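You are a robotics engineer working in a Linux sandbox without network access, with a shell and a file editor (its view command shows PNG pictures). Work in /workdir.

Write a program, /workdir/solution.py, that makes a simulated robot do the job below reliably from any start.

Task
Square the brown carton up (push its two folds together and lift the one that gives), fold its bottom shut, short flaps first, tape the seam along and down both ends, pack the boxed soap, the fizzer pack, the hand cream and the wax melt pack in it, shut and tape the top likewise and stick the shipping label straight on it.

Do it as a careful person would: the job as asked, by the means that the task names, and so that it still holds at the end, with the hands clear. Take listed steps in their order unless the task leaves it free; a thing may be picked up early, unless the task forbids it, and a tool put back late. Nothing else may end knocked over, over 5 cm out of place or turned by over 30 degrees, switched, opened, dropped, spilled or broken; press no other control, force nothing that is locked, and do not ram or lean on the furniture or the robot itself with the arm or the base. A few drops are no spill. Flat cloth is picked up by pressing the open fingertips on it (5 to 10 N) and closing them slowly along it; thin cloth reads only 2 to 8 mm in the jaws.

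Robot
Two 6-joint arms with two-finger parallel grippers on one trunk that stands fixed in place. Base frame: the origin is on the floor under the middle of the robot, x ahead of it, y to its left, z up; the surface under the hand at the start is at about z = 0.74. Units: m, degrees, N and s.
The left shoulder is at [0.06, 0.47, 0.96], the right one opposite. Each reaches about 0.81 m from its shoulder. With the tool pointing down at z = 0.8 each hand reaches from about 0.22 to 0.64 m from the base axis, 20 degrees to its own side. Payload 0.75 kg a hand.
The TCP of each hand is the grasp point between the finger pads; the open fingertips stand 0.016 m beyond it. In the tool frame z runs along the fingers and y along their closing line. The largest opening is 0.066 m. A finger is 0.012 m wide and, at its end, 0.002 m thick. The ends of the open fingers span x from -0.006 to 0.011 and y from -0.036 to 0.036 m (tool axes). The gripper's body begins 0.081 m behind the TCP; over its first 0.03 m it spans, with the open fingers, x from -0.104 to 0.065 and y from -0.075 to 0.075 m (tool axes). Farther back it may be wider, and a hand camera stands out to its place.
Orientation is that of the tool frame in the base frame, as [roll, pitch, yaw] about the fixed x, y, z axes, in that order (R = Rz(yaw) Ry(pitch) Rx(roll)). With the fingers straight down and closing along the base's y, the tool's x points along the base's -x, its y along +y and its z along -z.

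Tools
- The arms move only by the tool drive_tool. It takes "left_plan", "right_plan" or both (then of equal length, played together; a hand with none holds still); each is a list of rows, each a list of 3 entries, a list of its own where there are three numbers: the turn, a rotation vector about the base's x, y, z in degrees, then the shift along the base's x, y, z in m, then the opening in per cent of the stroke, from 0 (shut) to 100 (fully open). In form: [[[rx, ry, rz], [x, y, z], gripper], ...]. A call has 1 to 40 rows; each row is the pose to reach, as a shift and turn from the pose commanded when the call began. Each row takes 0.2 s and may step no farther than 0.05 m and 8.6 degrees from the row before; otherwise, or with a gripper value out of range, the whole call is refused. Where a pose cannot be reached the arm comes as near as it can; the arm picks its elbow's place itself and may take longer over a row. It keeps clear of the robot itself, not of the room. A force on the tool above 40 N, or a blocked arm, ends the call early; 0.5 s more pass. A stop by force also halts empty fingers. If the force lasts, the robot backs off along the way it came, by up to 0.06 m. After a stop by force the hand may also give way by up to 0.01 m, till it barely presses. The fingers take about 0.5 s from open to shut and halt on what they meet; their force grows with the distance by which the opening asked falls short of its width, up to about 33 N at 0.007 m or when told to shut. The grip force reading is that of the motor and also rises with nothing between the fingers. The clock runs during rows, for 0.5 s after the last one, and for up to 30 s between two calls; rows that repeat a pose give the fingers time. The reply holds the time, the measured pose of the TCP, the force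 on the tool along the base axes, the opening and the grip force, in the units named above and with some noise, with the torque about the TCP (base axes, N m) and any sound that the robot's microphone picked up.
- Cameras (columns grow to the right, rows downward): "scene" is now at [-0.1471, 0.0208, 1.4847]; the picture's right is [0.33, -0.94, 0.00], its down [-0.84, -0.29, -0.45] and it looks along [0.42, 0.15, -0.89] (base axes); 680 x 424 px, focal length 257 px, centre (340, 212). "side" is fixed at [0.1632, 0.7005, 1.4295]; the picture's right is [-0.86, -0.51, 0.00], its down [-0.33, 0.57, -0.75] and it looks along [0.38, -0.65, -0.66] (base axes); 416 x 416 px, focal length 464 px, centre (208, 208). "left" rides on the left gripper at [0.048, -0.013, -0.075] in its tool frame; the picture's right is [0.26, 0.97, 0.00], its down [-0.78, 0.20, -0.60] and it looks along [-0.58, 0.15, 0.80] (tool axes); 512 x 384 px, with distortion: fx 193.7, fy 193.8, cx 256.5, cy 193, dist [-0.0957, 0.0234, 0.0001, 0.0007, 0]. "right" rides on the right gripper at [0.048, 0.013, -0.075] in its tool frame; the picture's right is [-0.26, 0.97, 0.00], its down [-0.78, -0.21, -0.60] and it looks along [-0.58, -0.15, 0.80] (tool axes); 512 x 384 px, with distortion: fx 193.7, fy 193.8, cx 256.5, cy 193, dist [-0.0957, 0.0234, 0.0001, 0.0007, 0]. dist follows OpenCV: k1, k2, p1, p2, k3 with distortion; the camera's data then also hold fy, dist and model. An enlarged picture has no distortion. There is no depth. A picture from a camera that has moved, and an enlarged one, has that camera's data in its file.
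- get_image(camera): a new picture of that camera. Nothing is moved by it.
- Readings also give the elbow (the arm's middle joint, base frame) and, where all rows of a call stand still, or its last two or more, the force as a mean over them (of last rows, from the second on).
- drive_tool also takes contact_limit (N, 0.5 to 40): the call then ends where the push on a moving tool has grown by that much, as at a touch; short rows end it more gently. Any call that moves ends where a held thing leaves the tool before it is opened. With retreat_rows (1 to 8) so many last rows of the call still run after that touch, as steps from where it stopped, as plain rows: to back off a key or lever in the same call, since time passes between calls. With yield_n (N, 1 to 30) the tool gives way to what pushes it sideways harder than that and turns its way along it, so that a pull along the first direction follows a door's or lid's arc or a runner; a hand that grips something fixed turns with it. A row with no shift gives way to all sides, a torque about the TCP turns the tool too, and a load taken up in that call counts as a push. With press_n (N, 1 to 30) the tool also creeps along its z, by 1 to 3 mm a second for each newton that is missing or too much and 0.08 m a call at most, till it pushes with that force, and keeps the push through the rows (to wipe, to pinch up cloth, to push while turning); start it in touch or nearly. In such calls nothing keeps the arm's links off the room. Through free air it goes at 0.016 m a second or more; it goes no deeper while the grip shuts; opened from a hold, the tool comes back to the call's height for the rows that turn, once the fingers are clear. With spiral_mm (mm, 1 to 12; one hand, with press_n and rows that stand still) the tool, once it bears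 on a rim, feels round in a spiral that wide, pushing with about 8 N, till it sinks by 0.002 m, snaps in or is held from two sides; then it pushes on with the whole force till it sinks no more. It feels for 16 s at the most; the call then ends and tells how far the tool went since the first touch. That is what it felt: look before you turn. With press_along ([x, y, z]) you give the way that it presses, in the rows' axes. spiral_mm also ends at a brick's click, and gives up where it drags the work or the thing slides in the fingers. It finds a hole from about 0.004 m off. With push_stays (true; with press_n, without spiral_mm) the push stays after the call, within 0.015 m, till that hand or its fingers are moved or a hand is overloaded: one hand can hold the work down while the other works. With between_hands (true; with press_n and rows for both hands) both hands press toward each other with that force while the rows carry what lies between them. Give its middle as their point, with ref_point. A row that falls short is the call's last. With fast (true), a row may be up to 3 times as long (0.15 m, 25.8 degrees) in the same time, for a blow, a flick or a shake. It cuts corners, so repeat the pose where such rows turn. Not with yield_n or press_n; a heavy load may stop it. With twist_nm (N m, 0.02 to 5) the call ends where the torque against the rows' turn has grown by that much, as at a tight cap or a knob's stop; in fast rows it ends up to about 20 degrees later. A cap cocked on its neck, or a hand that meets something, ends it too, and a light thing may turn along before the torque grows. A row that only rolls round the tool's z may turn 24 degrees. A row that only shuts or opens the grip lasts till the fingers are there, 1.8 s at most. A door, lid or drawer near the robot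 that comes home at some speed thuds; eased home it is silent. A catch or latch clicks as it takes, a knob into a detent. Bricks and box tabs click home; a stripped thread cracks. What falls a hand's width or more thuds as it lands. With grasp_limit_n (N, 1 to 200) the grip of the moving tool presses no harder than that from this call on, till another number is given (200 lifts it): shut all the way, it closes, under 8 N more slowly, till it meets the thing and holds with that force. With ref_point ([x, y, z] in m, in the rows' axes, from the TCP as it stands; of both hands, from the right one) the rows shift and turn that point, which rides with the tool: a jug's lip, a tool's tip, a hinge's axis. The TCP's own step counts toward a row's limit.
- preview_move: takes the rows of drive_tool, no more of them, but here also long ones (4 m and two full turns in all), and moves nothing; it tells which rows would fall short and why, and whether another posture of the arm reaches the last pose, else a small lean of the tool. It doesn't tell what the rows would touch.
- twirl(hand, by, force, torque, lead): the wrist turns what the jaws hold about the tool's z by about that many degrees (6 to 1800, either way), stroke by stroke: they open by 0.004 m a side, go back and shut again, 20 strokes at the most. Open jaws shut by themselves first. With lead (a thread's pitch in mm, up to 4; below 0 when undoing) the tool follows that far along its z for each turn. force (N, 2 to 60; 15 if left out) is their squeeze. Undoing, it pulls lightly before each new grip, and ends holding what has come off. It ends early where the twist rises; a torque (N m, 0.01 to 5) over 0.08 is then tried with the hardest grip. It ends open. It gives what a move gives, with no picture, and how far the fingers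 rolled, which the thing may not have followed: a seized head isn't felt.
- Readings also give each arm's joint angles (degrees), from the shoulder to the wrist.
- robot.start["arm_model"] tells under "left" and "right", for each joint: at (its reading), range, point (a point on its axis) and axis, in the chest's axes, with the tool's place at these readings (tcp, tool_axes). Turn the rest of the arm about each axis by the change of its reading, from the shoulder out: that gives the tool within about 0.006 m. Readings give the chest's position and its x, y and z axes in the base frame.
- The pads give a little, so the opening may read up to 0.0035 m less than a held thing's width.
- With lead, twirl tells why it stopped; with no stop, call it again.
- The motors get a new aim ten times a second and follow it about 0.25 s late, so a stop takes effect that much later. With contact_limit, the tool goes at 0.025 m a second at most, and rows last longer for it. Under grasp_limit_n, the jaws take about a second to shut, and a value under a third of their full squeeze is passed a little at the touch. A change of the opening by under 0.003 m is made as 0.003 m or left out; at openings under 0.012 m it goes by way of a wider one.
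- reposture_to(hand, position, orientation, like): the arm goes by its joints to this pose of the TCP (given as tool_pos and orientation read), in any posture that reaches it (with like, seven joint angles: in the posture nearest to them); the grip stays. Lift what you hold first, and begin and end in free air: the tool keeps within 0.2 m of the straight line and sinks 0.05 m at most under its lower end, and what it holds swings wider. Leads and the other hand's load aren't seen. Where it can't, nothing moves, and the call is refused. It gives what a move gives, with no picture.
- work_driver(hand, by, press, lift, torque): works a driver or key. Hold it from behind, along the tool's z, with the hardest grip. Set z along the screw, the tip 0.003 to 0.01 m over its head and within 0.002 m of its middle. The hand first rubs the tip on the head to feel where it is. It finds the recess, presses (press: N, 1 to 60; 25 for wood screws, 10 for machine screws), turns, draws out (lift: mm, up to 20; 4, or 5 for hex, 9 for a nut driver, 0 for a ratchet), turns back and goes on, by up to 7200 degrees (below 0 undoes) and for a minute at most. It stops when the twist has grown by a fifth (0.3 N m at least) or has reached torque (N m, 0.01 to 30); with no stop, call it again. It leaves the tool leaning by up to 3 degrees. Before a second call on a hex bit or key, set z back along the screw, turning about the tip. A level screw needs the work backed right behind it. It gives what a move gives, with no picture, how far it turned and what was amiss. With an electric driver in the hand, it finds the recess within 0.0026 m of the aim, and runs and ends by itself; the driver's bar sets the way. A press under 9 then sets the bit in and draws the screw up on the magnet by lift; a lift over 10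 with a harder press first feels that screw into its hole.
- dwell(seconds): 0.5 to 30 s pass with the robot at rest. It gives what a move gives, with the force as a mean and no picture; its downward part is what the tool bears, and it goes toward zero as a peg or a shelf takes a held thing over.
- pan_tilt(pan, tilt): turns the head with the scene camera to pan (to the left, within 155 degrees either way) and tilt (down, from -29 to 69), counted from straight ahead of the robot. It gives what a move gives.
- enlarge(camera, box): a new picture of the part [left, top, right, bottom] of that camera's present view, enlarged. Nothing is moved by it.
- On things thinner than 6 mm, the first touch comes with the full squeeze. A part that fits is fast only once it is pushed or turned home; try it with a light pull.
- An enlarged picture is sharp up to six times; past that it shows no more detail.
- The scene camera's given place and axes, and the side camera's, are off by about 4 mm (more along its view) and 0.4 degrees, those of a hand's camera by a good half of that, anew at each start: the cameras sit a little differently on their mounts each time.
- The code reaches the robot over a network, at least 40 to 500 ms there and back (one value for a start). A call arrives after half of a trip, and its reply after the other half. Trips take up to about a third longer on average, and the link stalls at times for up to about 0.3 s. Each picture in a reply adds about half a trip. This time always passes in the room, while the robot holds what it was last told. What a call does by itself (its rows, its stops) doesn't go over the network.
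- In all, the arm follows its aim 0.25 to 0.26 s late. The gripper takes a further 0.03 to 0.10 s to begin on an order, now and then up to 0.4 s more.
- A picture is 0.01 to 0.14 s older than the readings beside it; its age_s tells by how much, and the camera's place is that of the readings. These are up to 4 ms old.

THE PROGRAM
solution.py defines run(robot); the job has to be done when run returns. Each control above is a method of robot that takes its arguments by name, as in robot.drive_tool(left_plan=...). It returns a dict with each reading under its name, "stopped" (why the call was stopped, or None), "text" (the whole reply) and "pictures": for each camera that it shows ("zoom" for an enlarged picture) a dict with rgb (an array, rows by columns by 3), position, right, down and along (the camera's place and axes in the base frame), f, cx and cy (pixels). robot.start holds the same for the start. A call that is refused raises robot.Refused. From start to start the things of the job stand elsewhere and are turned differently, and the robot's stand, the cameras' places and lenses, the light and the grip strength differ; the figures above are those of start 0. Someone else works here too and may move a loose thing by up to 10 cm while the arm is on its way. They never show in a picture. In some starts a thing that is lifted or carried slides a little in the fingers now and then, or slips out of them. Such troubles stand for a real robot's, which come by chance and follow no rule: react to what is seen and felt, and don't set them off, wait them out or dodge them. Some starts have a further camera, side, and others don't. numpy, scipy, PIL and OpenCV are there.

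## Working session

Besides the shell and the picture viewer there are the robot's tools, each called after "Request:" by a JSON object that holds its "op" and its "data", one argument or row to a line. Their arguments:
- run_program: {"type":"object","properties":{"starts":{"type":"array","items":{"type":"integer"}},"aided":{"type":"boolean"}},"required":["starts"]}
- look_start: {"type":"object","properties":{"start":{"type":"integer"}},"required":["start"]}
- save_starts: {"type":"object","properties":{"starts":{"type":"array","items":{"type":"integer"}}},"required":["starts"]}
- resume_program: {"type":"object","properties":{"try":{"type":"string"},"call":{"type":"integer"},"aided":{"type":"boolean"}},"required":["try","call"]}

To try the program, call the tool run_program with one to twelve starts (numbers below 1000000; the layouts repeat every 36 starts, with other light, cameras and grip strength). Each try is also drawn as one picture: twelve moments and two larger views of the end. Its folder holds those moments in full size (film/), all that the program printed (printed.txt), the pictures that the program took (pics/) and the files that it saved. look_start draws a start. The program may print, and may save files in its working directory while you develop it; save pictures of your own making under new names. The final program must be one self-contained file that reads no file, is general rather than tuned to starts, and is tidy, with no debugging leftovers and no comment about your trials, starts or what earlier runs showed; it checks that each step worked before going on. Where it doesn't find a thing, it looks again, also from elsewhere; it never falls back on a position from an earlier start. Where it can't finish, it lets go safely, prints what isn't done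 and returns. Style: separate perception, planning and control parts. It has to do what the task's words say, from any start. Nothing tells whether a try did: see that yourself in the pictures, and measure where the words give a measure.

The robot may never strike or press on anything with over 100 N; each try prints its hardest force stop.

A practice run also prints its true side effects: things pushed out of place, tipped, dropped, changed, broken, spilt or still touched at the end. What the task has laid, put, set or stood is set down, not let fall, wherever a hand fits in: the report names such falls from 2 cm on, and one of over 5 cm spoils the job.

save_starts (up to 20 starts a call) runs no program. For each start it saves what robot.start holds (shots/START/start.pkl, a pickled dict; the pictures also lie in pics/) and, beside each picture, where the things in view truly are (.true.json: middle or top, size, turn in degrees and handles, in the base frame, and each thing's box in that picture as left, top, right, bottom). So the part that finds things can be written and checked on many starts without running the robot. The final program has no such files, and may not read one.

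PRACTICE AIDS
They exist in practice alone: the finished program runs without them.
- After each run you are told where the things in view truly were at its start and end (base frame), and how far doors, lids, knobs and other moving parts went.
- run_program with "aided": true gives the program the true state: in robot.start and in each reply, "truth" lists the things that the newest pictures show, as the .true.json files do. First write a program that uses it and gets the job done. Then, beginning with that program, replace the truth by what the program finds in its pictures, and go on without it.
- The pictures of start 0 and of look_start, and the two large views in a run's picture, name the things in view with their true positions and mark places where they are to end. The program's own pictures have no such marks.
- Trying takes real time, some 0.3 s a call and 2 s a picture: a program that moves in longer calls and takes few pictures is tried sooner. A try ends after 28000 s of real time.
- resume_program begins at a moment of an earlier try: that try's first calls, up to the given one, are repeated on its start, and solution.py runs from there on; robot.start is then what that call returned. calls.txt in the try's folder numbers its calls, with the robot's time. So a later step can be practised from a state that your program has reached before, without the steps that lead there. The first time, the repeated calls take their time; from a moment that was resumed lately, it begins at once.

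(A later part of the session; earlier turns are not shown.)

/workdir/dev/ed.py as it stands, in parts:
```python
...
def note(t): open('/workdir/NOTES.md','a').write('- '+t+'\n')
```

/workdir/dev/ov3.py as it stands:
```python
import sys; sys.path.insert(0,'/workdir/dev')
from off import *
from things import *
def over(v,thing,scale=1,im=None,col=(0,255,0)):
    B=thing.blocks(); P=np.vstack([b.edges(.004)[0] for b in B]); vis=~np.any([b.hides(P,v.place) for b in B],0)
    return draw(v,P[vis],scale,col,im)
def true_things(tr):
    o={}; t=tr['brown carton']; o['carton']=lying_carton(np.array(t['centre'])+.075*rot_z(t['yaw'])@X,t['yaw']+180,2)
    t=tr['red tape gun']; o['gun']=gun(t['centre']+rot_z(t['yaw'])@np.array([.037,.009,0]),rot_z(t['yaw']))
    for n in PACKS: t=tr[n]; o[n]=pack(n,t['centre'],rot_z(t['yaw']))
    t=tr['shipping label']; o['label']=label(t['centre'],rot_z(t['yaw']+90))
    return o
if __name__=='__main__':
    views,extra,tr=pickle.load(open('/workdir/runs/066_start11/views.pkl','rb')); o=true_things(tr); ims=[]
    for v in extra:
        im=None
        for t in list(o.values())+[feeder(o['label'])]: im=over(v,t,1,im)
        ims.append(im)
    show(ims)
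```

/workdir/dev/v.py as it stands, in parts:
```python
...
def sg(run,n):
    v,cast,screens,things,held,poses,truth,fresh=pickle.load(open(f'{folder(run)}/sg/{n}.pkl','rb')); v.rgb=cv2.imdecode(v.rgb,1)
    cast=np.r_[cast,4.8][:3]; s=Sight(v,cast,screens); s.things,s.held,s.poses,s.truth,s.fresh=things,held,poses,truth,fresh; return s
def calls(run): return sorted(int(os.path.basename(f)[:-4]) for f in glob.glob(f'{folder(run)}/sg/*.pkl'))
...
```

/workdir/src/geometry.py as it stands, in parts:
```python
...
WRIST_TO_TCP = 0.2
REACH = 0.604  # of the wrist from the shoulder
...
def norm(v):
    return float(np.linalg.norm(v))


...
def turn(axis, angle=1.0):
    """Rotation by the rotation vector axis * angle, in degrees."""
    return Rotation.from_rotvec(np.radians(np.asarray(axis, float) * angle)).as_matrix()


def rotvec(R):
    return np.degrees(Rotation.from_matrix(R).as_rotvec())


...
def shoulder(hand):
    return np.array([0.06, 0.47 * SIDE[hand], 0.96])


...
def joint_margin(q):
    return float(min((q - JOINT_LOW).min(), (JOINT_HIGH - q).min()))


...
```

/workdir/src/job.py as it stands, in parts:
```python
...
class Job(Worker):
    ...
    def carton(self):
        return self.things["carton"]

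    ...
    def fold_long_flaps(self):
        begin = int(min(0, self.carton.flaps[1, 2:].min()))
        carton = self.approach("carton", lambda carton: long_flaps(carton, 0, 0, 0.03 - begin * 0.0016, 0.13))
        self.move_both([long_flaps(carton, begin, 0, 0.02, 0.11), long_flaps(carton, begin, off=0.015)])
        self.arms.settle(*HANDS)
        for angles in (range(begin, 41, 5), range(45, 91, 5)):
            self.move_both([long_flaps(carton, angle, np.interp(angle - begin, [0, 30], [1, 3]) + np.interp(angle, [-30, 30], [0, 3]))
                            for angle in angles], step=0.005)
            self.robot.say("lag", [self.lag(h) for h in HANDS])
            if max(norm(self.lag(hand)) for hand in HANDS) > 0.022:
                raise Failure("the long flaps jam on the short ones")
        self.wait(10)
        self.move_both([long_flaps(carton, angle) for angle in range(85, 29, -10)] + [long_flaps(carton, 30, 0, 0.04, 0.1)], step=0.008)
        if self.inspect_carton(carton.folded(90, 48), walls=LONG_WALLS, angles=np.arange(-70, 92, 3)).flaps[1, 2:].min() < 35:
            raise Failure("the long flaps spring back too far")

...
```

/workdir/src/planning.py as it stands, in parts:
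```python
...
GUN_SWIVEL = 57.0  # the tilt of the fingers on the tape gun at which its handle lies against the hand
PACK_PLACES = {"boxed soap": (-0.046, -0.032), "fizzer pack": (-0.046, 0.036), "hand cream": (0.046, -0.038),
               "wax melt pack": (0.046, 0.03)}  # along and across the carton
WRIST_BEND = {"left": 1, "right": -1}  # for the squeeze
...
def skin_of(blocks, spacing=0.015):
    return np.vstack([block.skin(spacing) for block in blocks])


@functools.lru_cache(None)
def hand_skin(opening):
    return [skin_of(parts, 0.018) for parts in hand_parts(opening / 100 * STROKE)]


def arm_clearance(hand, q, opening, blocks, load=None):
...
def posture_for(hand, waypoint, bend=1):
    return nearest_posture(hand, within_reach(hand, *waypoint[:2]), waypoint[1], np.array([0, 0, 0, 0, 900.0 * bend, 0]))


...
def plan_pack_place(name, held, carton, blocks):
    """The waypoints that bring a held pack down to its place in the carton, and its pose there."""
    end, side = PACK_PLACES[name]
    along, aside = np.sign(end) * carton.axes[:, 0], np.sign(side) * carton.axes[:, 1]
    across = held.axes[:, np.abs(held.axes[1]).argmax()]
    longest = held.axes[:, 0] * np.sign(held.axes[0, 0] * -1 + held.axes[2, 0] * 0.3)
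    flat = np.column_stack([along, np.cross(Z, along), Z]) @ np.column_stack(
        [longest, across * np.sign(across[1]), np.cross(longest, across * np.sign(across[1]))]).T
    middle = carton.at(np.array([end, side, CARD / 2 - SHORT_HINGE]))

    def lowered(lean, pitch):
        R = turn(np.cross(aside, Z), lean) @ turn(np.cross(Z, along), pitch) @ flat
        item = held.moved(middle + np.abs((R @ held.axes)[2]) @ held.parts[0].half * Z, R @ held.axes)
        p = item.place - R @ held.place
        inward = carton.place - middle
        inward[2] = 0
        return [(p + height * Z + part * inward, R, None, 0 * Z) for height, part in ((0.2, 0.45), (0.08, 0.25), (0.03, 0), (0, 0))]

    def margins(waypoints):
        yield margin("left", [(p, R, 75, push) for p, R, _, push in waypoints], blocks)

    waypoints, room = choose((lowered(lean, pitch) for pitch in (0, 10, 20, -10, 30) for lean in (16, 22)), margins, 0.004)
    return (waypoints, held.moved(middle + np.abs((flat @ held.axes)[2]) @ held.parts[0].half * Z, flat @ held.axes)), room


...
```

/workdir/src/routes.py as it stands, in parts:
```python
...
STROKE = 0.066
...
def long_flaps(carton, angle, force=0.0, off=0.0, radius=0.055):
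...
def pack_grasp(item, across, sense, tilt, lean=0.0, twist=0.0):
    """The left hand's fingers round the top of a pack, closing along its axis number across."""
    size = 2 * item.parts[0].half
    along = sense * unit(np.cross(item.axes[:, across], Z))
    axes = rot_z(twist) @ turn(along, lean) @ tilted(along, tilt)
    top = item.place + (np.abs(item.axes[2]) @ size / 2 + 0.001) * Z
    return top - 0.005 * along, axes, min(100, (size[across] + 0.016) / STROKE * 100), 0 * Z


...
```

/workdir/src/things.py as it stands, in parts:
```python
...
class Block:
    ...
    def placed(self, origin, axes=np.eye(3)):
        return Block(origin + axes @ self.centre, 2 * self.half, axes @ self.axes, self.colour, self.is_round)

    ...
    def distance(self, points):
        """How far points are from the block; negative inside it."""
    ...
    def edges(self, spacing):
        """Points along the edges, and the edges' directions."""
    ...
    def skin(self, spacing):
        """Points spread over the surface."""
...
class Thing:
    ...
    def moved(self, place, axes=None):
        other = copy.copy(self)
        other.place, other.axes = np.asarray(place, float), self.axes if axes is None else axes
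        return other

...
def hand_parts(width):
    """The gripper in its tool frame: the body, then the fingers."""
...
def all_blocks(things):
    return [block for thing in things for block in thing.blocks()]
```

```bash
cd /workdir && W=230 dev/t 075 249 400 | head -60; ls runs/075_start4 runs/075_start4/sg
```

```text
[252] L p[492.2,241.6,821.2] lag[-0.3,2.1,-0.2] push[0,0,0] F[-1,2,1] w52 | [0.392, 0.023, 0.792] y-132.0 t90 babf=90 frbf=90 lebf=90 lew=91
[255] L p[490.7,241.8,778.7] lag[2.0,0.6,2.3] push[0,0,0] F[-1,0,2] w52 | [0.392, 0.023, 0.792] y-132.0 t90 babf=90 frbf=90 lebf=90 lew=91
[256] L p[491.2,241.6,777.4] lag[1.5,0.8,3.6] push[0,0,0] F[2,-2,3] w35 | [0.392, 0.023, 0.792] y-132.0 t90 babf=90 frbf=90 lebf=90 lew=91
[257] L p[490.2,242.0,826.1] lag[2.4,0.4,4.9] push[0,0,0] F[0,0,-3] w35 | [0.392, 0.023, 0.792] y-132.0 t90 babf=90 frbf=90 frtf=-62 lebf=90 lew=91
[258] L p[356.0,84.3,980.0] lag[2.4,-0.2,4.2] push[0,0,0] F[3,-5,-2] w35 | [0.392, 0.023, 0.792] y-132.0 t90 babf=90 batf=-56 frbf=90 frtf=-62 lebf=90 lew=91 riw=91
[259] L p[359.4,83.3,985.2] lag[-1.0,0.8,-1.0] push[0,0,0] F[3,-5,0] w35 | [0.392, 0.023, 0.792] y-132.0 t90 babf=90 batf=-56 frbf=90 frtf=-62 lebf=90 lew=91 riw=91
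[260] L p[357.3,84.2,983.3] lag[1.1,-0.2,0.9] push[0,0,0] F[2,-6,-1] w35 | [0.392, 0.023, 0.792] y-132.0 t90 babf=90 batf=-56 frbf=90 frtf=-62 lebf=90 lew=91 riw=91
[261] L p[358.2,84.5,985.2] lag[0.3,-0.4,-1.1] push[0,0,0] F[0,0,-2] w35 | [0.392, 0.023, 0.792] y-132.0 t90 babf=90 batf=-56 frbf=90 frtf=-62 lebf=90 lew=91 riw=91
[264] L p[388.5,92.2,829.6] lag[-0.1,0.7,-1.0] push[0,0,0] F[-1,1,1] w35 | [0.392, 0.023, 0.792] y-132.0 t90 babf=90 batf=-56 frbf=90 frtf=-62 lebf=90 lew=91 ribf=90
[265] L p[392.1,91.7,810.5] lag[-3.7,1.3,-11.9] push[0,0,0] F[-4,3,15] w35 | [0.393, 0.022, 0.792] y-132.0 t90 babf=90 batf=-56 frbf=90 frtf=-62 lebf=90 lew=91 ribf=90
[266] L p[392.3,91.8,810.6] lag[-3.9,1.2,-12.0] push[0,0,0] F[-4,3,17] w48 | [0.393, 0.022, 0.792] y-132.0 t90 babf=90 batf=-56 frbf=90 frtf=-62 lebf=90 letf=-1 lew=91 ribf=90
[267] L p[363.8,89.8,999.2] lag[-1.9,-1.3,-0.6] push[0,0,0] F[0,0,-3] w48 | [0.393, 0.022, 0.792] y-132.0 t90 batf=-56 frbf=90 frtf=-62 lebf=90 letf=-1 lew=91 riw=91
[270] L p[528.5,341.0,815.1] lag[-0.1,0.3,-0.1] push[0,0,0] F[-1,0,2] w66 | [0.393, 0.022, 0.792] y-132.0 t90 letf=-1 lew=91
[273] L p[530.8,340.3,776.7] lag[-2.4,0.6,-1.7] push[0,0,0] F[0,0,2] w66 | [0.393, 0.022, 0.792] y-132.0 t90 letf=-1 lew=91
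[274] L p[530.1,340.9,775.6] lag[-1.7,-0.0,-0.6] push[0,0,0] F[1,0,3] w51 | [0.393, 0.022, 0.792] y-132.0 t90 letf=-1 lew=91
[275] L p[528.9,340.4,823.5] lag[-0.5,0.4,1.5] push[0,0,0] F[0,0,-3] w51 | [0.393, 0.022, 0.792] y-132.0 t90 letf=-1 lew=91
[276] L p[339.4,104.0,982.7] lag[-1.3,0.6,-2.0] push[0,0,0] F[-3,5,-1] w51 | [0.393, 0.022, 0.792] y-132.0 t90 babf=90 batf=-56 frbf=90 frtf=-62 lebf=90 letf=-1 lew=91 riw=91
[277] L p[338.7,105.0,978.9] lag[-0.5,-0.3,1.7] push[0,0,0] F[-4,7,-3] w51 | [0.393, 0.022, 0.792] y-132.0 t90 babf=90 batf=-56 frbf=90 frtf=-62 lebf=90 letf=-1 lew=91 riw=91
[278] L p[338.8,103.7,978.2] lag[-0.7,0.9,2.4] push[0,0,0] F[-1,2,-2] w51 | [0.393, 0.022, 0.792] y-132.0 t90 babf=90 batf=-56 frbf=90 frtf=-62 lebf=90 letf=-1 lew=91 riw=91
[279] L p[338.1,104.0,982.7] lag[0.0,0.7,-2.1] push[0,0,0] F[1,-2,0] w51 | [0.393, 0.022, 0.792] y-132.0 t90 babf=90 batf=-56 frbf=90 frtf=-62 lebf=90 letf=-1 lew=91 riw=91
[282] L p[342.2,129.1,825.4] lag[1.5,-0.3,-4.2] push[0,0,0] F[0,0,1] w51 | [0.393, 0.022, 0.792] y-132.0 t90 babf=90 batf=-56 frbf=90 frtf=-62 lebf=90 letf=-1 lew=91 ribf=90
[283] L p[345.3,128.4,802.8] lag[-1.5,0.4,-11.6] push[0,0,0] F[-4,2,11] w51 | [0.393, 0.022, 0.792] y-132.0 t90 babf=90 batf=-56 frbf=90 frtf=-62 lebf=90 letf=-1 lew=91 ribf=90
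[284] L p[345.8,129.2,802.5] lag[-2.0,-0.3,-11.3] push[0,0,0] F[-3,3,11] w64 | [0.393, 0.022, 0.792] y-132.0 t90 babf=90 batf=-56 frbf=90 frtf=-62 lebf=90 letf=-2 lew=91 ribf=90
[285] L p[340.7,105.2,994.1] lag[-0.4,-0.8,-2.9] push[0,0,0] F[-5,6,-3] w64 | [0.393, 0.022, 0.792] y-132.0 t90 babf=90 batf=-56 frtf=-62 lebf=90 letf=-1 lew=91 riw=91
[288] L p[602.1,308.7,834.2] lag[-0.7,2.4,-7.2] push[0,0,0] F[-4,1,0] w58 | [0.393, 0.022, 0.792] y-132.0 t90 letf=-1 lew=91
[289] L p[600.0,310.2,823.8] lag[1.4,0.9,3.2] push[0,0,0] F[-5,2,1] w58 | [0.393, 0.022, 0.792] y-132.0 t90 letf=-1 lew=91
[290] L p[602.9,310.9,827.2] lag[-1.5,0.2,-0.2] push[0,0,0] F[-1,0,2] w58 | [0.393, 0.022, 0.792] y-132.0 t90 letf=-1 lew=91
[293] L p[602.6,311.3,787.7] lag[-0.4,0.3,-0.7] push[0,0,0] F[1,-1,2] w58 | [0.393, 0.022, 0.792] y-132.0 t90 lebf=90 letf=-1 lew=91
[294] L p[600.3,312.7,783.3] lag[1.9,-1.2,3.7] push[0,0,0] F[-2,0,1] w41 | [0.393, 0.022, 0.792] y-132.0 t90 lebf=90 letf=-1 lew=91
[295] L p[600.1,313.2,832.0] lag[2.2,-1.6,5.0] push[0,0,0] F[0,0,-3] w41 | [0.393, 0.022, 0.792] y-132.0 t90 lebf=90 letf=-1 lew=91
[297] L p[312.1,78.1,987.1] lag[-1.8,-3.5,3.7] push[0,0,0] F[-1,2,-1] w41 | [0.393, 0.022, 0.792] y-132.0 t90 babf=90 batf=-56 frbf=90 frtf=-62 letf=-1 lew=91 ribf=90 riw=91
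[298] L p[311.6,74.6,990.4] lag[-1.3,0.0,0.4] push[0,0,0] F[0,0,0] w41 | [0.393, 0.022, 0.792] y-132.0 t90 babf=90 batf=-56 frbf=90 frtf=-62 letf=-1 lew=91 ribf=90 riw=91
[299] L p[309.6,74.5,991.1] lag[0.6,0.2,-0.3] push[0,0,0] F[1,-1,1] w41 | [0.393, 0.022, 0.792] y-132.0 t90 babf=90 batf=-56 frbf=90 frtf=-62 letf=-1 lew=91 ribf=90 riw=91
[302] L p[287.0,72.6,823.2] lag[0.6,0.2,-2.5] push[0,0,0] F[0,-1,0] w41 | [0.393, 0.022, 0.792] y-132.0 t90 babf=90 batf=-56 frbf=90 frtf=-62 lebf=90 ribf=90 riw=91
[303] L p[287.1,72.2,793.0] lag[0.5,0.6,-2.3] push[0,0,0] F[1,0,1] w41 | [0.393, 0.022, 0.792] y-132.0 t90 babf=90 batf=-56 frbf=90 lebf=90 lew=91 ribf=90 riw=91
[304] L p[286.7,71.9,793.0] lag[0.9,0.9,-2.3] push[0,0,0] F[1,0,2] w54 | [0.393, 0.022, 0.792] y-132.0 t90 babf=90 batf=-56 frbf=90 lebf=90 lew=91 ribf=90 riw=91
[305] L p[311.8,75.8,992.8] lag[1.6,2.1,-2.1] push[0,0,0] F[0,0,-2] w54 | [0.391, 0.023, 0.792] y-132.0 t90 babf=90 batf=-56 frtf=-62 letf=-1 lew=91 ribf=90 riw=91
[309] L p[567.4,207.7,824.8] lag[-0.1,6.3,-5.8] push[0,0,0] F[-4,2,1] w66 | [0.391, 0.023, 0.792] y-132.0 t90 frbf=90 frtf=-62 lebf=90 letf=-1 lew=91
[310] L p[567.3,215.5,816.4] lag[-0.1,-1.5,2.6] push[0,0,0] F[-2,2,0] w66 | [0.391, 0.023, 0.792] y-132.0 t90 frtf=-62 lebf=90 letf=-1 lew=91
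[311] L p[567.2,213.7,814.8] lag[0.1,0.2,4.2] push[0,0,0] F[5,-3,-1] w66 | [0.391, 0.023, 0.792] y-132.0 t90 frbf=90 frtf=-62 lebf=90 letf=-1 lew=91
[312] L p[567.7,214.0,820.2] lag[-0.4,-0.0,-1.2] push[0,0,0] F[4,-2,-1] w66 | [0.391, 0.023, 0.792] y-132.0 t90 frbf=90 frtf=-62 lebf=90 letf=-1 lew=91
[315] L p[567.3,214.1,784.2] lag[1.1,-0.9,-5.2] push[0,0,0] F[-2,2,2] w66 | [0.391, 0.023, 0.792] y-132.0 t90 frbf=90 frtf=-62 lebf=90 letf=-1 lew=91
[316] L p[565.5,215.4,780.2] lag[2.9,-2.2,-1.2] push[0,0,0] F[-7,4,0] w50 | [0.391, 0.023, 0.792] y-132.0 t90 frbf=90 frtf=-62 lebf=90 letf=-1 lew=91
[317] L p[566.3,215.0,827.2] lag[2.2,-1.8,1.8] push[0,0,0] F[0,0,-4] w50 | [0.391, 0.023, 0.792] y-132.0 t90 frbf=90 frtf=-62 lebf=90 letf=-1 lew=91
[319] L p[330.8,62.9,984.1] lag[1.3,-5.4,0.1] push[0,0,0] F[4,-4,0] w50 | [0.391, 0.023, 0.792] y-132.0 t90 babf=90 batf=-56 frbf=90 frtf=-62 letf=-1 lew=91 ribf=90 riw=91
[320] L p[331.5,59.3,983.5] lag[0.6,-1.8,0.7] push[0,0,0] F[2,-2,-2] w50 | [0.391, 0.023, 0.792] y-132.0 t90 babf=90 batf=-56 frbf=90 frtf=-62 letf=-1 lew=91 ribf=90 riw=91
[321] L p[332.3,57.4,983.3] lag[-0.2,0.1,0.9] push[0,0,0] F[1,-1,-2] w50 | [0.391, 0.023, 0.792] y-132.0 t90 babf=90 batf=-56 frbf=90 frtf=-62 letf=-1 lew=91 ribf=90 riw=91
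[324] L p[330.0,34.5,818.7] lag[-2.1,1.0,-0.8] push[0,0,0] F[-2,3,1] w50 | [0.391, 0.023, 0.792] y-132.0 t90 babf=90 batf=-56 frbf=90 frtf=-62 lebf=90 ribf=90 riw=91
[325] L p[327.4,35.0,787.7] lag[0.5,0.4,0.3] push[0,0,0] F[0,1,1] w50 | [0.391, 0.023, 0.792] y-132.0 t90 babf=90 frbf=90 frtf=-62 lebf=90 lew=91 ribf=90 riw=91
[326] L p[327.8,34.8,787.6] lag[0.1,0.6,0.4] push[0,0,0] F[1,0,2] w63 | [0.391, 0.023, 0.792] y-132.0 t90 babf=90 frbf=90 frtf=-62 lebf=90 lew=91 ribf=90 riw=91
[327] L p[329.7,57.6,987.8] lag[1.0,2.9,0.2] push[0,0,0] F[1,-1,-2] w63 | [0.391, 0.023, 0.792] y-132.0 t90 batf=-56 frbf=90 frtf=-62 letf=-1 lew=91 ribf=90 riw=91
[330] L p[458.4,185.1,965.9] lag[-0.6,3.3,-1.8] push[0,0,0] F[-4,2,0] w1 | [0.391, 0.023, 0.792] y-132.0 t90 babf=90 batf=-56 frbf=90 frtf=-62 lebf=90 letf=-1 lew=91
[331] R p[245.8,-56.6,960.4] lag[-1.7,1.4,3.8] push[0,0,0] F[0,1,2] w0 | [0.391, 0.023, 0.792] y-132.0 t90 batf=-56 frtf=-62 lebf=90 letf=-1 lew=91 ribf=90 riw=91
[332] L p[458.7,187.3,965.3] lag[-0.9,1.1,-1.1] push[0,0,0] F[-2,0,1] w1 R p[244.5,-56.2,965.6] lag[-0.4,1.0,-1.4] push[0,0,0] F[1,1,1] w0 | [0.391, 0.023, 0.792] y-132.0 t90 batf=-56 frtf=-62 lebf=90 letf=-1 lew=91 ribf=90 riw=91
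[334] L p[443.3,172.0,908.5] lag[-1.0,-1.4,0.7] push[0,0,0] F[1,0,2] w1 R p[259.4,-34.5,909.8] lag[2.1,-0.9,-0.7] push[0,0,0] F[-2,-4,0] w0 | [0.391, 0.023, 0.792] y-132.0 t90 batf=-56 frtf=-62 lebf=90 letf=-1 lew=91 ribf=90 riw=9
[335] L p[441.9,169.8,907.7] lag[0.4,0.8,1.5] push[0,0,0] F[2,-1,1] w1 R p[262.8,-35.9,908.8] lag[-1.2,0.5,0.4] push[0,0,0] F[-1,-2,0] w0 | [0.391, 0.023, 0.792] y-132.0 t90 batf=-56 frtf=-62 lebf=90 letf=-1 lew=91 ribf=90 riw=91
[336] L p[441.7,170.6,909.9] lag[0.5,0.0,-0.8] push[0,0,0] F[0,1,2] w1 R p[261.2,-36.0,909.6] lag[0.4,0.5,-0.4] push[0,0,0] F[-2,-4,1] w0 | [0.391, 0.023, 0.792] y-132.0 t90 batf=-56 frtf=-62 lebf=90 letf=-1 lew=91 ribf=90 riw=91
[337] L p[405.1,133.3,825.8] lag[1.3,-0.4,-0.3] push[2,2,-3] F[0,-3,4] w0 R p[296.7,5.4,825.2] lag[-2.3,-0.3,0.2] push[-2,-2,-3] F[0,-3,3] w0 | [0.391, 0.023, 0.792] y-132.0 t90 frbf=90 frtf=-62 lebf=90 letf=140 lew=91 ribf=90 rit
[339] L p[439.9,170.8,990.5] lag[1.9,-0.0,-1.9] push[0,0,0] F[-6,3,-2] w0 R p[263.4,-34.9,989.3] lag[-2.0,-0.2,-0.7] push[0,0,0] F[2,6,0] w0 | [0.391, 0.023, 0.792] y-132.0 t90 batf=-56 frtf=-62 lebf=90 letf=86 lew=91 ribf=90 ritf
[343] L p[185.9,224.4,986.8] lag[-0.0,-0.7,-2.5] push[0,0,0] F[3,-2,1] w0 | [0.391, 0.023, 0.792] y-132.0 t90 babf=90 batf=-56 frbf=90 frtf=-62 letf=86 lew=91 ribf=90 ritf=81 riw=91
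runs/075_start4:
calls.txt
dev.log
failed.pkl
film
film.png
pics
printed.txt
s10.pkl
s11.pkl
sg
solution.py
trace.log

runs/075_start4/sg:
250.pkl
253.pkl
254.pkl
262.pkl
263.pkl
268.pkl
269.pkl
271.pkl
272.pkl
280.pkl
281.pkl
286.pkl
287.pkl
291.pkl
292.pkl
300.pkl
301.pkl
306.pkl
307.pkl
313.pkl
314.pkl
322.pkl
323.pkl
328.pkl
329.pkl
333.pkl
340.pkl
341.pkl
342.pkl
345.pkl
```

```bash
cd /workdir && dev/p <<'E'
import planning
for n,name,P in((263,'hand cream',[392.1,91.7,810.5]),(281,'wax melt pack',[345.3,128.4,802.8]),(301,'fizzer pack',None),(323,'boxed soap',None)):
    s=sg(75,n); t=sg(75,[c for c in calls(75) if c>n][0]); carton=t.things['carton']; held=s.held['left'][1]
    blocks=all_blocks(x for k,x in s.things.items() if k!='carton')+carton.blocks()+[ROBOT_PLATE]
    (way,item),room=plan_pack_place(name,held,carton,blocks)
    p,R=way[-1][:2]; print(name,room,p,'tool z in carton',R[:,2]@carton.axes,'x',R[:,0]@carton.axes, posture_for('left',(p,R)))
    it=held.moved(p+R@held.place,R@held.axes); print(' item axes',(it.axes.T@carton.axes).round(2).tolist(), 'held', held.place*1000)
    for q in (p,)+((np.array(P)/1000,) if P else ()):
        out=[]
        for nm,parts in zip(('body','fing'),hand_parts(.04)):
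            for i,b in enumerate(parts):
                pts=b.placed(q,R).skin(.004); d=[c.distance(pts).min() for c in carton.blocks()]; out.append((round(min(d)*1000),nm,i,int(np.argmin(d))))
        pts=skin_of(held.moved(q+R@held.place,R@held.axes).blocks(),.004); d=[c.distance(pts).min() for c in carton.blocks()]
        print('  ',sorted(out)[:4],'pack',round(min(d)*1000),int(np.argmin(d)))
E
python dev/v.py 75 263 268 269 329
```

```text
hand cream 0.004821403453857592 [0.3884 0.093  0.7986] tool z in carton [ 0.1001 -0.2743 -0.9564] x [-0.995  -0.0276 -0.0962] [ 52.4411  33.3831  95.3254 -14.4736  37.5897 112.675 ]
 item axes [[0.94, -0.09, -0.33], [0.0, 0.96, -0.28], [0.34, 0.26, 0.9]] held [ 0.333   0.     18.4803]
   [(-2, 'body', 2, 2), (11, 'fing', 4, 9), (11, 'fing', 5, 9), (13, 'fing', 3, 9)] pack 0 1
   [(-1, 'body', 2, 2), (8, 'fing', 4, 9), (10, 'fing', 3, 9), (11, 'fing', 5, 11)] pack 8 9
wax melt pack 0.004333984025979426 [0.3438 0.1289 0.7912] tool z in carton [ 0.2453  0.2672 -0.9319] x [-0.9694  0.0676 -0.2358] [ 54.7837  43.7171  78.0189 -10.375   77.277  105.5769]
 item axes [[0.98, 0.05, -0.17], [0.0, 0.96, 0.28], [0.17, -0.27, 0.95]] held [ 1.3851 -0.     19.3614]
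   [(-1, 'body', 2, 2), (5, 'body', 0, 9), (17, 'fing', 2, 6), (19, 'fing', 1, 6)] pack 0 1
   [(-1, 'body', 2, 2), (6, 'body', 0, 9), (19, 'fing', 2, 6), (20, 'fing', 1, 6)] pack 12 1
fizzer pack 0.005008352515303536 [0.2876 0.0729 0.7907] tool z in carton [-0.4226  0.2498 -0.8712] x [ 0.9063  0.1165 -0.4062] [ 48.7736  41.9638  84.4437  29.088   68.6354 -93.0002]
 item axes [[-1.0, -0.0, -0.0], [-0.0, -0.96, -0.28], [-0.0, -0.28, 0.96]] held [ 1.0408  0.     21.4392]
   [(10, 'body', 0, 9), (10, 'fing', 5, 6), (12, 'fing', 4, 6), (15, 'fing', 3, 6)] pack 0 4
boxed soap 0.005457510990805375 [0.3279 0.0354 0.788 ] tool z in carton [-0.4226 -0.2498 -0.8712] x [ 0.9063 -0.1165 -0.4062] [  49.7607   35.8889   97.3903   42.0759   34.6449 -117.7436]
 item axes [[-1.0, -0.0, 0.0], [0.0, -0.96, 0.28], [0.0, 0.28, 0.96]] held [ 1.7504 -0.     21.174 ]
   [(5, 'body', 0, 6), (14, 'fing', 2, 9), (15, 'fing', 3, 4), (16, 'body', 2, 5)] pack 0 4
```

View /tmp/a.png

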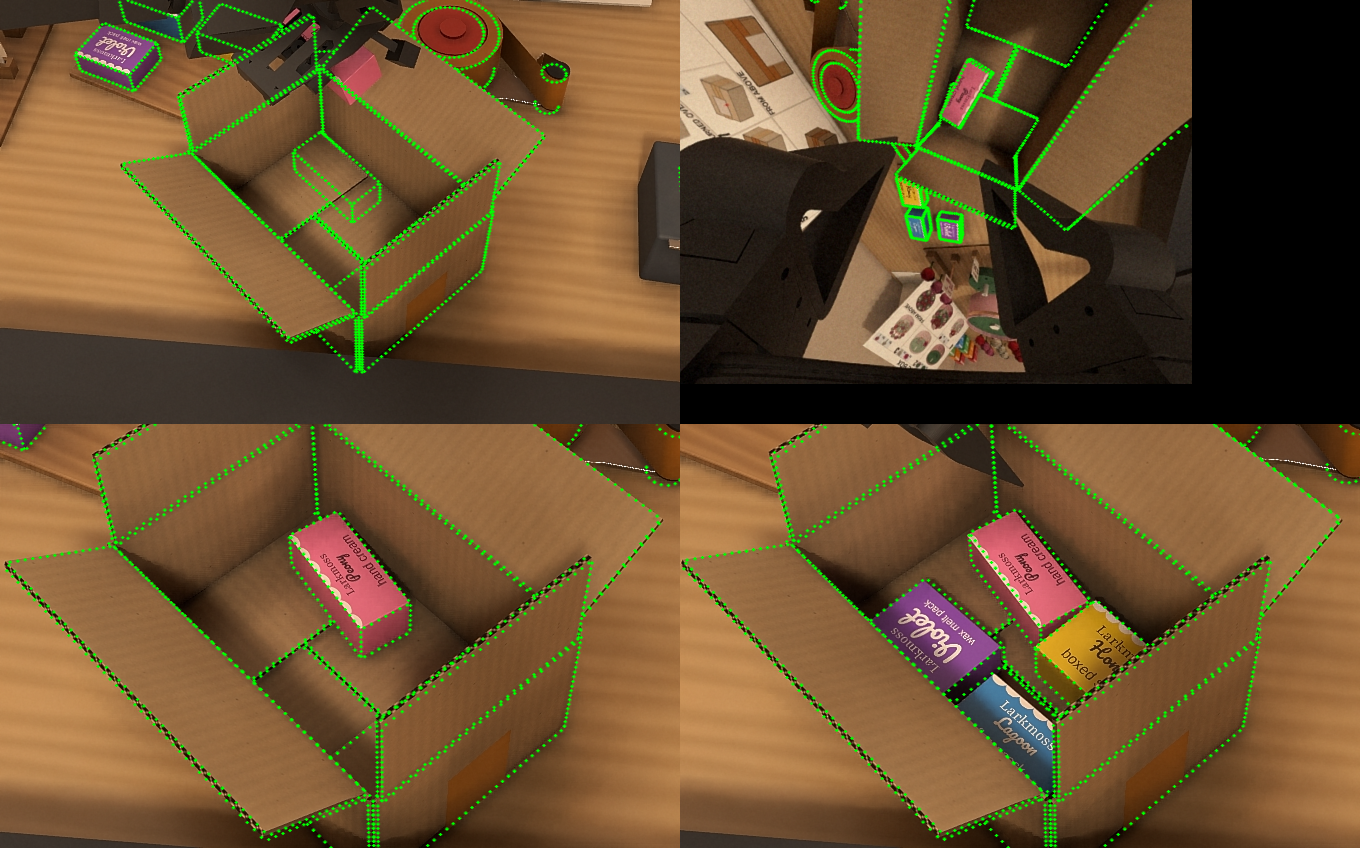

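```bash
cd /workdir && cat src/geometry.py | sed -n 1,135p | grep -n -E "REACH|WRIST|LIMIT|def " ; dev/p <<'E'
import planning
def detail(way,carton):
    o=[]
    for p,R,_,_ in way:
        wrist=p-WRIST_TO_TCP*R[:,2]-shoulder('left'); q=posture_for('left',(p,R))
        E=np.vstack([b.edges(.004)[0] for b in carton.blocks()])
        hb=[b.placed(p,R) for parts in hand_parts(.05) for b in parts]
        d=[b.distance(E).min() for b in hb]
        o.append((round((REACH-norm(wrist))*1000),round(joint_margin(q)),round(q[4]),round(min(d)*1000),int(np.argmin(d))))
    return o
for n,name in((263,'hand cream'),(281,'wax melt pack')):
    s=sg(75,n); t=sg(75,[c for c in calls(75) if c>n][0]); carton=t.things['carton']; held=s.held['left'][1]
    def ch(options,margins,e):
        O=list(options)
        for o in O: print('  ',(o[-1][1][:,2]@carton.axes).round(2),detail(o,carton))
        return O[0],0
    planning.choose=ch
    print(name); planning.plan_pack_place(name,held,carton,carton.blocks())
E
```

```text
17:WRIST_TO_TCP = 0.2
18:REACH = 0.604  # of the wrist from the shoulder
25:def unit(v):
30:def norm(v):
34:def sind(a):
38:def cosd(a):
42:def wrap(angle, period=360.0):
46:def heading(v):
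50:def rot_z(a):
55:def rot_y(a):
60:def turn(axis, angle=1.0):
65:def rotvec(R):
69:def frame_zx(z, x):
76:def shoulder(hand):
80:def arm_chain(hand, q):
91:    return wrist + R[:, 2] * WRIST_TO_TCP, R, points, axes
94:def forward(hand, q):
98:def jacobian(hand, q, point=None):
104:def postures(hand, p, R):
107:    w = p - R[:, 2] * WRIST_TO_TCP - shoulder(hand)
121:def joint_margin(q):
125:def within_reach(hand, p, R):
127:    wrist = p - WRIST_TO_TCP * R[:, 2] - shoulder(hand)
128:    return p - unit(wrist) * np.clip(norm(wrist) - REACH, 0, 0.03)
131:def nearest_posture(hand, p, R, like):
hand cream
   [ 0.43 -0.25 -0.87] [(98, 47, 77, 93, 4), (128, 38, 61, 19, 7), (129, 32, 55, 3, 9), (129, 29, 52, 9, 9)]
   [ 0.43 -0.34 -0.84] [(116, 46, 71, 92, 4), (147, 34, 55, 22, 7), (147, 30, 50, 9, 9), (148, 27, 47, 0, 0)]
   [ 0.27 -0.27 -0.93] [(104, 51, 72, 96, 4), (140, 43, 54, 25, 7), (142, 37, 47, 8, 8), (144, 34, 44, -5, 2)]
   [ 0.27 -0.36 -0.89] [(125, 54, 65, 94, 4), (160, 44, 47, 28, 7), (162, 39, 40, 7, 2), (164, 36, 37, -5, 2)]
   [ 0.1  -0.27 -0.96] [(110, 54, 68, 98, 4), (148, 46, 49, 31, 7), (151, 40, 42, 4, 2), (154, 37, 38, -20, 2)]
   [ 0.1  -0.37 -0.92] [(131, 58, 60, 97, 4), (170, 49, 40, 35, 7), (172, 42, 33, -1, 2), (175, 39, 29, -22, 2)]
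   [ 0.58 -0.22 -0.78] [(85, 41, 85, 92, 1), (112, 34, 71, 21, 7), (112, 28, 65, 1, 9), (112, 25, 63, 6, 3)]
   [ 0.58 -0.3  -0.75] [(101, 42, 80, 90, 1), (128, 29, 66, 23, 1), (128, 26, 61, 6, 9), (128, 22, 58, 2, 0)]
   [-0.07 -0.27 -0.96] [(114, 56, 66, 100, 4), (154, 48, 46, 36, 7), (156, 42, 39, -1, 2), (159, 38, 35, -22, 2)]
   [-0.07 -0.37 -0.92] [(136, 60, 57, 99, 4), (176, 51, 37, 40, 7), (178, 44, 30, -5, 2), (181, 40, 25, -19, 2)]
wax melt pack
   [ 0.41  0.25 -0.88] [(36, 14, 112, 92, 7), (75, 29, 92, 25, 4), (91, 26, 84, 11, 6), (92, 23, 80, 3, 0)]
   [ 0.41  0.34 -0.85] [(20, 5, 121, 92, 7), (57, 24, 100, 28, 4), (72, 22, 92, 4, 0), (73, 19, 88, -7, 0)]
   [ 0.25  0.27 -0.93] [(37, 15, 111, 94, 7), (79, 32, 89, 29, 4), (96, 29, 81, 9, 2), (98, 26, 77, -9, 2)]
   [ 0.25  0.36 -0.9 ] [(20, 6, 120, 93, 7), (60, 27, 98, 33, 4), (76, 25, 89, 4, 2), (78, 22, 86, -9, 2)]
   [ 0.07  0.27 -0.96] [(39, 17, 109, 96, 7), (83, 34, 87, 34, 4), (101, 31, 79, 0, 2), (103, 28, 75, -22, 2)]
   [ 0.07  0.37 -0.92] [(22, 7, 119, 95, 7), (64, 29, 96, 39, 4), (80, 27, 88, -4, 2), (82, 24, 84, -21, 2)]
   [ 0.56  0.23 -0.8 ] [(33, 11, 115, 95, 1), (70, 26, 96, 25, 1), (85, 24, 88, 8, 6), (85, 21, 85, 5, 0)]
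   [ 0.56  0.31 -0.77] [(19, 3, 123, 93, 1), (54, 22, 103, 25, 1), (68, 20, 95, 6, 0), (68, 17, 92, -5, 0)]
   [-0.1   0.27 -0.96] [(43, 19, 107, 97, 7), (88, 35, 86, 37, 4), (105, 33, 78, -5, 2), (108, 30, 74, -18, 2)]
   [-0.1   0.37 -0.92] [(26, 10, 116, 96, 7), (68, 30, 95, 38, 2), (85, 28, 86, -8, 2), (87, 25, 83, -16, 2)]
```

```bash
cd /workdir && W=260 dev/t 075 343 400; dev/p <<'E'
sub('src/planning.py','''def hand_skin(opening):
    return [skin_of(parts, 0.018) for parts in hand_parts(opening / 100 * STROKE)]
''','''def hand_skin(opening):
    """Points on the gripper's body and on its fingers, close enough on the edges not to miss a flap."""
    return [np.vstack([skin_of(parts, 0.02)] + [part.edges(0.005)[0] for part in parts]) for parts in hand_parts(opening / 100 * STROKE)]
''')
E
dev/p <<'E'
print([len(x) for x in hand_skin(50)],[len(skin_of(p,.018)) for p in hand_parts(.03)])
s=sg(75,345); carton=s.things['carton']
def clr(hand,w):
    p,R=w[:2]; E=np.vstack([b.edges(.003)[0] for b in carton.blocks()])
    d=[b.placed(p,R).distance(E).min() for parts in hand_parts(0) for b in parts]; return round(min(d)*1000),int(np.argmin(d))
begin=-56
W=[long_flaps(carton, 0, 0, 0.03 - begin * 0.0016, 0.13),long_flaps(carton, begin, 0, 0.02, 0.11), long_flaps(carton, begin, off=0.015)]
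for h in HANDS:
    for a,b in zip(W,W[1:]):
        print(h,[clr(h,(a[h][0]+t*(b[h][0]-a[h][0]),turn(rotvec(b[h][1]@a[h][1].T),t)@a[h][1])) for t in np.linspace(0,1,6)])
E
```

```text
[343] L p[185.9,224.4,986.8] lag[-0.0,-0.7,-2.5] push[0,0,0] F[3,-2,1] w0 | [0.391, 0.023, 0.792] y-132.0 t90 babf=90 batf=-56 frbf=90 frtf=-62 letf=86 lew=91 ribf=90 ritf=81 riw=91
[344] R p[482.4,-61.0,988.3] lag[0.2,1.4,-1.4] push[0,0,0] F[-4,-3,-1] w0 | [0.391, 0.023, 0.792] y-132.0 t90 babf=90 batf=-56 frbf=90 frtf=-62 letf=86 lew=91 ritf=81 riw=91
[346] L p[234.1,183.8,866.9] lag[0.5,-0.3,0.3] push[0,0,0] F[-2,4,2] w0 R p[441.6,-22.2,871.7] lag[-5.1,4.0,-2.7] push[0,0,0] F[2,0,2] w0 | [0.388, 0.026, 0.792] y-132.0 t90 babf=90 batf=-50 frbf=90 frtf=-62 lebf=90 letf=86 lew=91 ritf=81
[347] R p[435.6,-18.1,866.3] lag[0.9,-0.1,2.6] push[0,0,0] F[0,-2,2] w0 | [0.388, 0.026, 0.792] y-132.0 t90 babf=90 batf=-50 frbf=90 frtf=-57 lebf=90 letf=86 lew=91 ritf=81
[348] R p[436.3,-17.7,868.5] lag[0.3,-0.5,0.5] push[0,0,0] F[0,-1,1] w0 | [0.388, 0.026, 0.792] y-132.0 t90 babf=90 batf=-50 frbf=90 frtf=-56 lebf=90 letf=86 lew=91 ritf=81
[349] L p[298.8,124.7,906.1] lag[6.0,-2.7,-6.5] push[4,-3,-4] F[-15,18,19] w0 R p[385.4,32.4,905.8] lag[-20.0,11.8,-3.6] push[-4,3,-4] F[2,-16,9] w0 | [0.388, 0.025, 0.792] y-132.0 t90 babf=90 batf=31 frbf=90 frtf=13 lebf=90 letf=86 lew=91 ritf=82 riw=91
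[918, 508] [430, 180]
left [(99, 7), (83, 7), (68, 7), (53, 7), (41, 7), (33, 7)]
left [(33, 7), (24, 7), (16, 7), (9, 8), (3, 8), (1, 8)]
right [(99, 4), (83, 4), (68, 4), (53, 4), (41, 4), (33, 4)]
right [(33, 4), (24, 4), (16, 4), (10, 5), (3, 5), (1, 5)]
```

```bash
cd /workdir && cat dev/t4.py && dev/p <<'E'
sub('src/planning.py','''PACK_PLACES = {"boxed soap": (-0.046, -0.032), "fizzer pack": (-0.046, 0.036), "hand cream": (0.046, -0.038),
               "wax melt pack": (0.046, 0.03)}  # along and across the carton''','''PACK_PLACES = {"boxed soap": (-0.048, -0.033), "fizzer pack": (-0.012, 0.036), "hand cream": (0.048, -0.038),
               "wax melt pack": (0.068, 0.031)}  # along and across the carton; the tallest is clear of the short flaps' swing''')
sub('src/planning.py','''for pitch in (0, 10, 20, -10, 30) for lean in (16, 22)), margins, 0.004)''','''for pitch in (0, -5, 5, -10, 10, -16, 16, -22) for lean in (16, 13, 19)), margins, 0.005)''')
sub('src/routes.py','top - 0.005 * along','top - 0.012 * along')
sub('src/job.py','''long_flaps(carton, begin, 0, 0.02, 0.11), long_flaps(carton, begin, off=0.015)])''','''long_flaps(carton, begin, 0, 0.03, 0.11), long_flaps(carton, begin, off=0.015 - begin * 0.0002)])''')
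E
```

```text
import sys,time; sys.path.insert(0,'/workdir/dev')
from ov3 import *
from planning import *
L=pickle.load(open('/workdir/dev/lay23.pkl','rb'))
for k in [int(a) for a in sys.argv[1:]] or range(23):
    o=dict(L[k]); clutter=o.pop('clutter'); b=Bench(o,o.pop('edge')); t0=time.time(); s=f'{k:2} '
    o['carton']=standing_carton((max(.335,b.edge+.085),.06),45,90).folded(0,-58)
    for n in sorted(PACKS,key=lambda n:norm(o[n].place-shoulder('left'))):
        (g,held),m=plan_pack_grasp(o[n],b.solids(n,'board')); s+=f'| {n[:4]} {m*1000:.0f} '
        if m<.002:
            goal,m=plan_pack_drag(o[n],b.solids(n,'board')); s+=f'drag {norm(goal.place-o[n].place):.2f} {m*1000:.0f} '; o[n]=goal; (g,held),m=plan_pack_grasp(o[n],b.solids(n,'board'))
        (w,it),m=plan_pack_place(n,held,o['carton'],b.solids(n)); o[n]=it; s+=f't{np.degrees(np.arccos(-g[1][2,2])):.0f} put t{np.degrees(np.arccos(-w[-1][1][2,2])):.0f} {m*1000:.0f} '
    print(s,f'{time.time()-t0:.0f}s',flush=True)
```

```bash
cd /workdir && time python dev/t4.py 2>&1 | cut -c1-170
```

```text
 0 | boxe 18 t25 put t29 6 | fizz 16 t25 put t29 5 | hand 28 t25 put t27 6 | wax  36 t25 put t34 3  0s
 1 | fizz 8 t25 put t29 5 | wax  22 t25 put t34 3 | boxe 7 t25 put t24 6 | hand 34 t25 put t27 6  0s
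 2 | wax  14 t25 put t34 3 | fizz 5 t25 put t29 5 | hand 18 t25 put t27 6 | boxe 7 t26 put t24 6  0s
 3 | wax  13 t25 put t34 3 | hand 18 t25 put t27 6 | fizz 10 t26 put t29 5 | boxe 5 t26 put t24 6  1s
 4 | hand 18 t25 put t27 6 | wax  13 t25 put t34 3 | fizz 13 t25 put t29 5 | boxe 14 t25 put t24 6  0s
 5 | hand 18 t25 put t27 6 | boxe 17 t25 put t29 6 | wax  12 t25 put t34 3 | fizz 47 t25 put t29 5  0s
 6 | hand 5 t12 put t29 5 | boxe 7 t25 put t29 6 | wax  10 t14 put t32 6 | fizz 17 t25 put t29 5  1s
 7 | wax  13 t25 put t34 3 | hand 18 t25 put t27 6 | fizz 32 t25 put t29 5 | boxe 14 t25 put t24 6  0s
 8 | fizz 8 t25 put t29 5 | wax  41 t25 put t34 3 | boxe 8 t25 put t24 6 | hand 11 t35 put t31 5  1s
 9 | boxe 7 t29 put t29 6 | fizz 10 t26 put t29 5 | hand -78 drag 0.06 12 t29 put t27 6 | wax  -69 drag 0.06 7 t29 put t34 3  1s
10 | hand 18 t25 put t27 6 | boxe 26 t25 put t29 6 | wax  13 t25 put t34 3 | fizz 16 t35 put t29 6  1s
11 | wax  13 t25 put t34 3 | fizz 9 t12 put t20 7 | hand 17 t25 put t27 6 | boxe 12 t35 put t34 5  1s
12 | hand 6 t12 put t29 5 | boxe 19 t25 put t29 6 | wax  8 t14 put t32 6 | fizz 41 t25 put t29 5  1s
13 | boxe 18 t12 put t27 7 | hand 13 t25 put t27 6 | fizz 16 t25 put t29 5 | wax  10 t25 put t34 3  0s
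14 | wax  13 t25 put t34 3 | hand 15 t25 put t27 6 | fizz 8 t26 put t29 5 | boxe 6 t25 put t24 6  1s
15 | boxe 16 t25 put t29 6 | fizz 16 t25 put t29 5 | hand 12 t14 put t29 5 | wax  9 t26 put t34 3  1s
16 | hand 7 t26 put t27 6 | boxe 9 t25 put t29 6 | wax  8 t25 put t34 3 | fizz 38 t25 put t29 5  0s
17 | boxe 18 t25 put t29 6 | fizz 15 t25 put t29 5 | hand 12 t25 put t27 6 | wax  25 t25 put t34 3  0s
18 | wax  8 t25 put t34 3 | hand 17 t25 put t27 6 | fizz 8 t26 put t29 5 | boxe 7 t29 put t24 6  0s
19 | fizz 5 t25 put t29 5 | wax  8 t35 put t34 5 | boxe 13 t25 put t24 6 | hand 14 t25 put t27 6  1s
20 | fizz 16 t25 put t29 5 | wax  12 t12 put t32 6 | boxe 18 t25 put t24 6 | hand 25 t25 put t27 6  0s
21 | boxe 10 t25 put t29 6 | hand 7 t26 put t27 6 | fizz 16 t25 put t29 5 | wax  7 t25 put t34 3  0s
22 | boxe 3 t36 put t34 6 | hand 8 t25 put t27 6 | fizz 6 t25 put t29 5 | wax  9 t25 put t34 3  1s
real	0m12.370s
user	0m12.466s
sys	0m0.077s
```

```bash
cd /workdir && dev/p <<'E'
note("- run 075: far packs hit far short flap with the mount (coarse skin) -> edges in hand_skin; fizzer (38 high) blocks short flap at 134 -> moved to the middle")
E
cat solution.py
```

```text
import sys; sys.path.insert(0,'/workdir/dev')
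from h import *
def run(robot): drive(robot,*('074_start4', 9))
```

Request:
{"op": "resume_program", "data": {
  "try": "074_start4",
  "call": 249,
  "aided": true
}}

```text
start 4: the program ran to its end; ended at 1255 s after 169 calls; force stops 0; side effects: none; picture: runs/076_start4/film.png
truly, at the start (base frame, m): brown carton middle [0.329, 0.101, 0.742], turned -79.0 degrees; boxed soap middle [0.576, 0.211, 0.763], turned 70.0 degrees; brown carton inside top [0.286, 0.092, 0.818], turned -79.0 degrees; fizzer pack middle [0.612, 0.308, 0.767], turned 70.0 degrees; hand cream middle [0.5, 0.241, 0.764], turned 70.0 degrees; wax melt pack middle [0.538, 0.339, 0.761], turned 70.0 degrees; shipping label middle [0.338, -0.268, 0.815], turned -95.0 degrees; pink rosette middle [0.438, 0.474, 0.786], turned -90.0 degrees; brown carton back bottom flap middle [0.272, -0.063, 0.751], turned to 0.0 degrees (shut 90.0, open 0.0); brown carton back wall middle [0.359, -0.046, 0.751], turned to 178.0 degrees (shut 90.0, open 0.0); brown carton right bottom flap middle [0.283, -0.097, 0.744], turned to -0.0 degrees (shut 90.0, open 0.0); brown carton right wall middle [0.366, -0.08, 0.744], turned to 2.0 degrees (shut 90.0, open 0.0); hat box price card middle [0.512, 0.47, 0.783], turned -90.0 degrees; brown carton front bottom flap middle [0.242, 0.084, 0.742], turned to 0.0 degrees (shut 90.0, open 0.0); greeting card pick middle [0.578, 0.472, 0.805], turned -90.0 degrees; brown carton left bottom flap middle [0.239, 0.119, 0.748], turned to 0.0 degrees (shut 90.0, open 0.0)
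truly, at the end (base frame, m): brown carton middle [0.38, 0.03, 0.792], turned -134.0 degrees; boxed soap middle [0.319, 0.027, 0.762], turned 46.0 degrees; brown carton inside top [0.325, 0.083, 0.748], turned -134.0 degrees; fizzer pack middle [0.287, 0.109, 0.765], turned -134.0 degrees; hand cream middle [0.391, 0.087, 0.763], turned 45.0 degrees; wax melt pack middle [0.347, 0.156, 0.76], turned 45.0 degrees; shipping label middle [0.338, -0.268, 0.815], turned -95.0 degrees; pink rosette middle [0.438, 0.474, 0.786], turned -90.0 degrees; greeting card pick middle [0.578, 0.472, 0.805], turned -90.0 degrees; hat box price card middle [0.512, 0.47, 0.783], turned -90.0 degrees; green foam riser middle [0.518, 0.577, 0.777], turned -90.0 degrees; pink soap rose middle [0.651, 0.602, 0.789], turned -90.0 degrees; trimmings board middle [0.548, 0.535, 0.759], turned -90.0 degrees; pink soap rose middle [0.651, 0.535, 0.789], turned -90.0 degrees; pink hat box middle [0.536, 0.78, 0.781], turned -90.0 degrees; red soap rose middle [0.649, 0.467, 0.789], turned -90.0 degrees
truly, parts that move: brown carton back bottom flap turns from 90 (shut) to 0 (open) degrees: 0 at the start, 0 to 90.2 on the way, 90 at the end; brown carton back wall turns from 90 (shut) to 0 (open) degrees: 178 at the start, 88.8 to 178 on the way, 89.2 at the end; brown carton right bottom flap turns from 90 (shut) to 0 (open) degrees: -0 at the start, -0 to 89.9 on the way, 89.7 at the end; brown carton right wall turns from 90 (shut) to 0 (open) degrees: 2 at the start, 2 to 91.2 on the way, 90.8 at the end; brown carton front bottom flap turns from 90 (shut) to 0 (open) degrees: 0 at the start, 0 to 90.2 on the way, 90 at the end; brown carton left bottom flap turns from 90 (shut) to 0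 (open) degrees: 0 at the start, 0 to 89.9 on the way, 89.7 at the end; brown carton back top flap turns from 90 (shut) to 0 (open) degrees: -55.8 at the start, -55.8 to 90.3 on the way, 50.4 at the end; brown carton left top flap turns from 90 (shut) to 0 (open) degrees: -0 at the start, -0 to 141.2 on the way, 87.7 at the end
FAILED 12 tape the top Failure('the tape gun cannot be brought within reach') call 418
```

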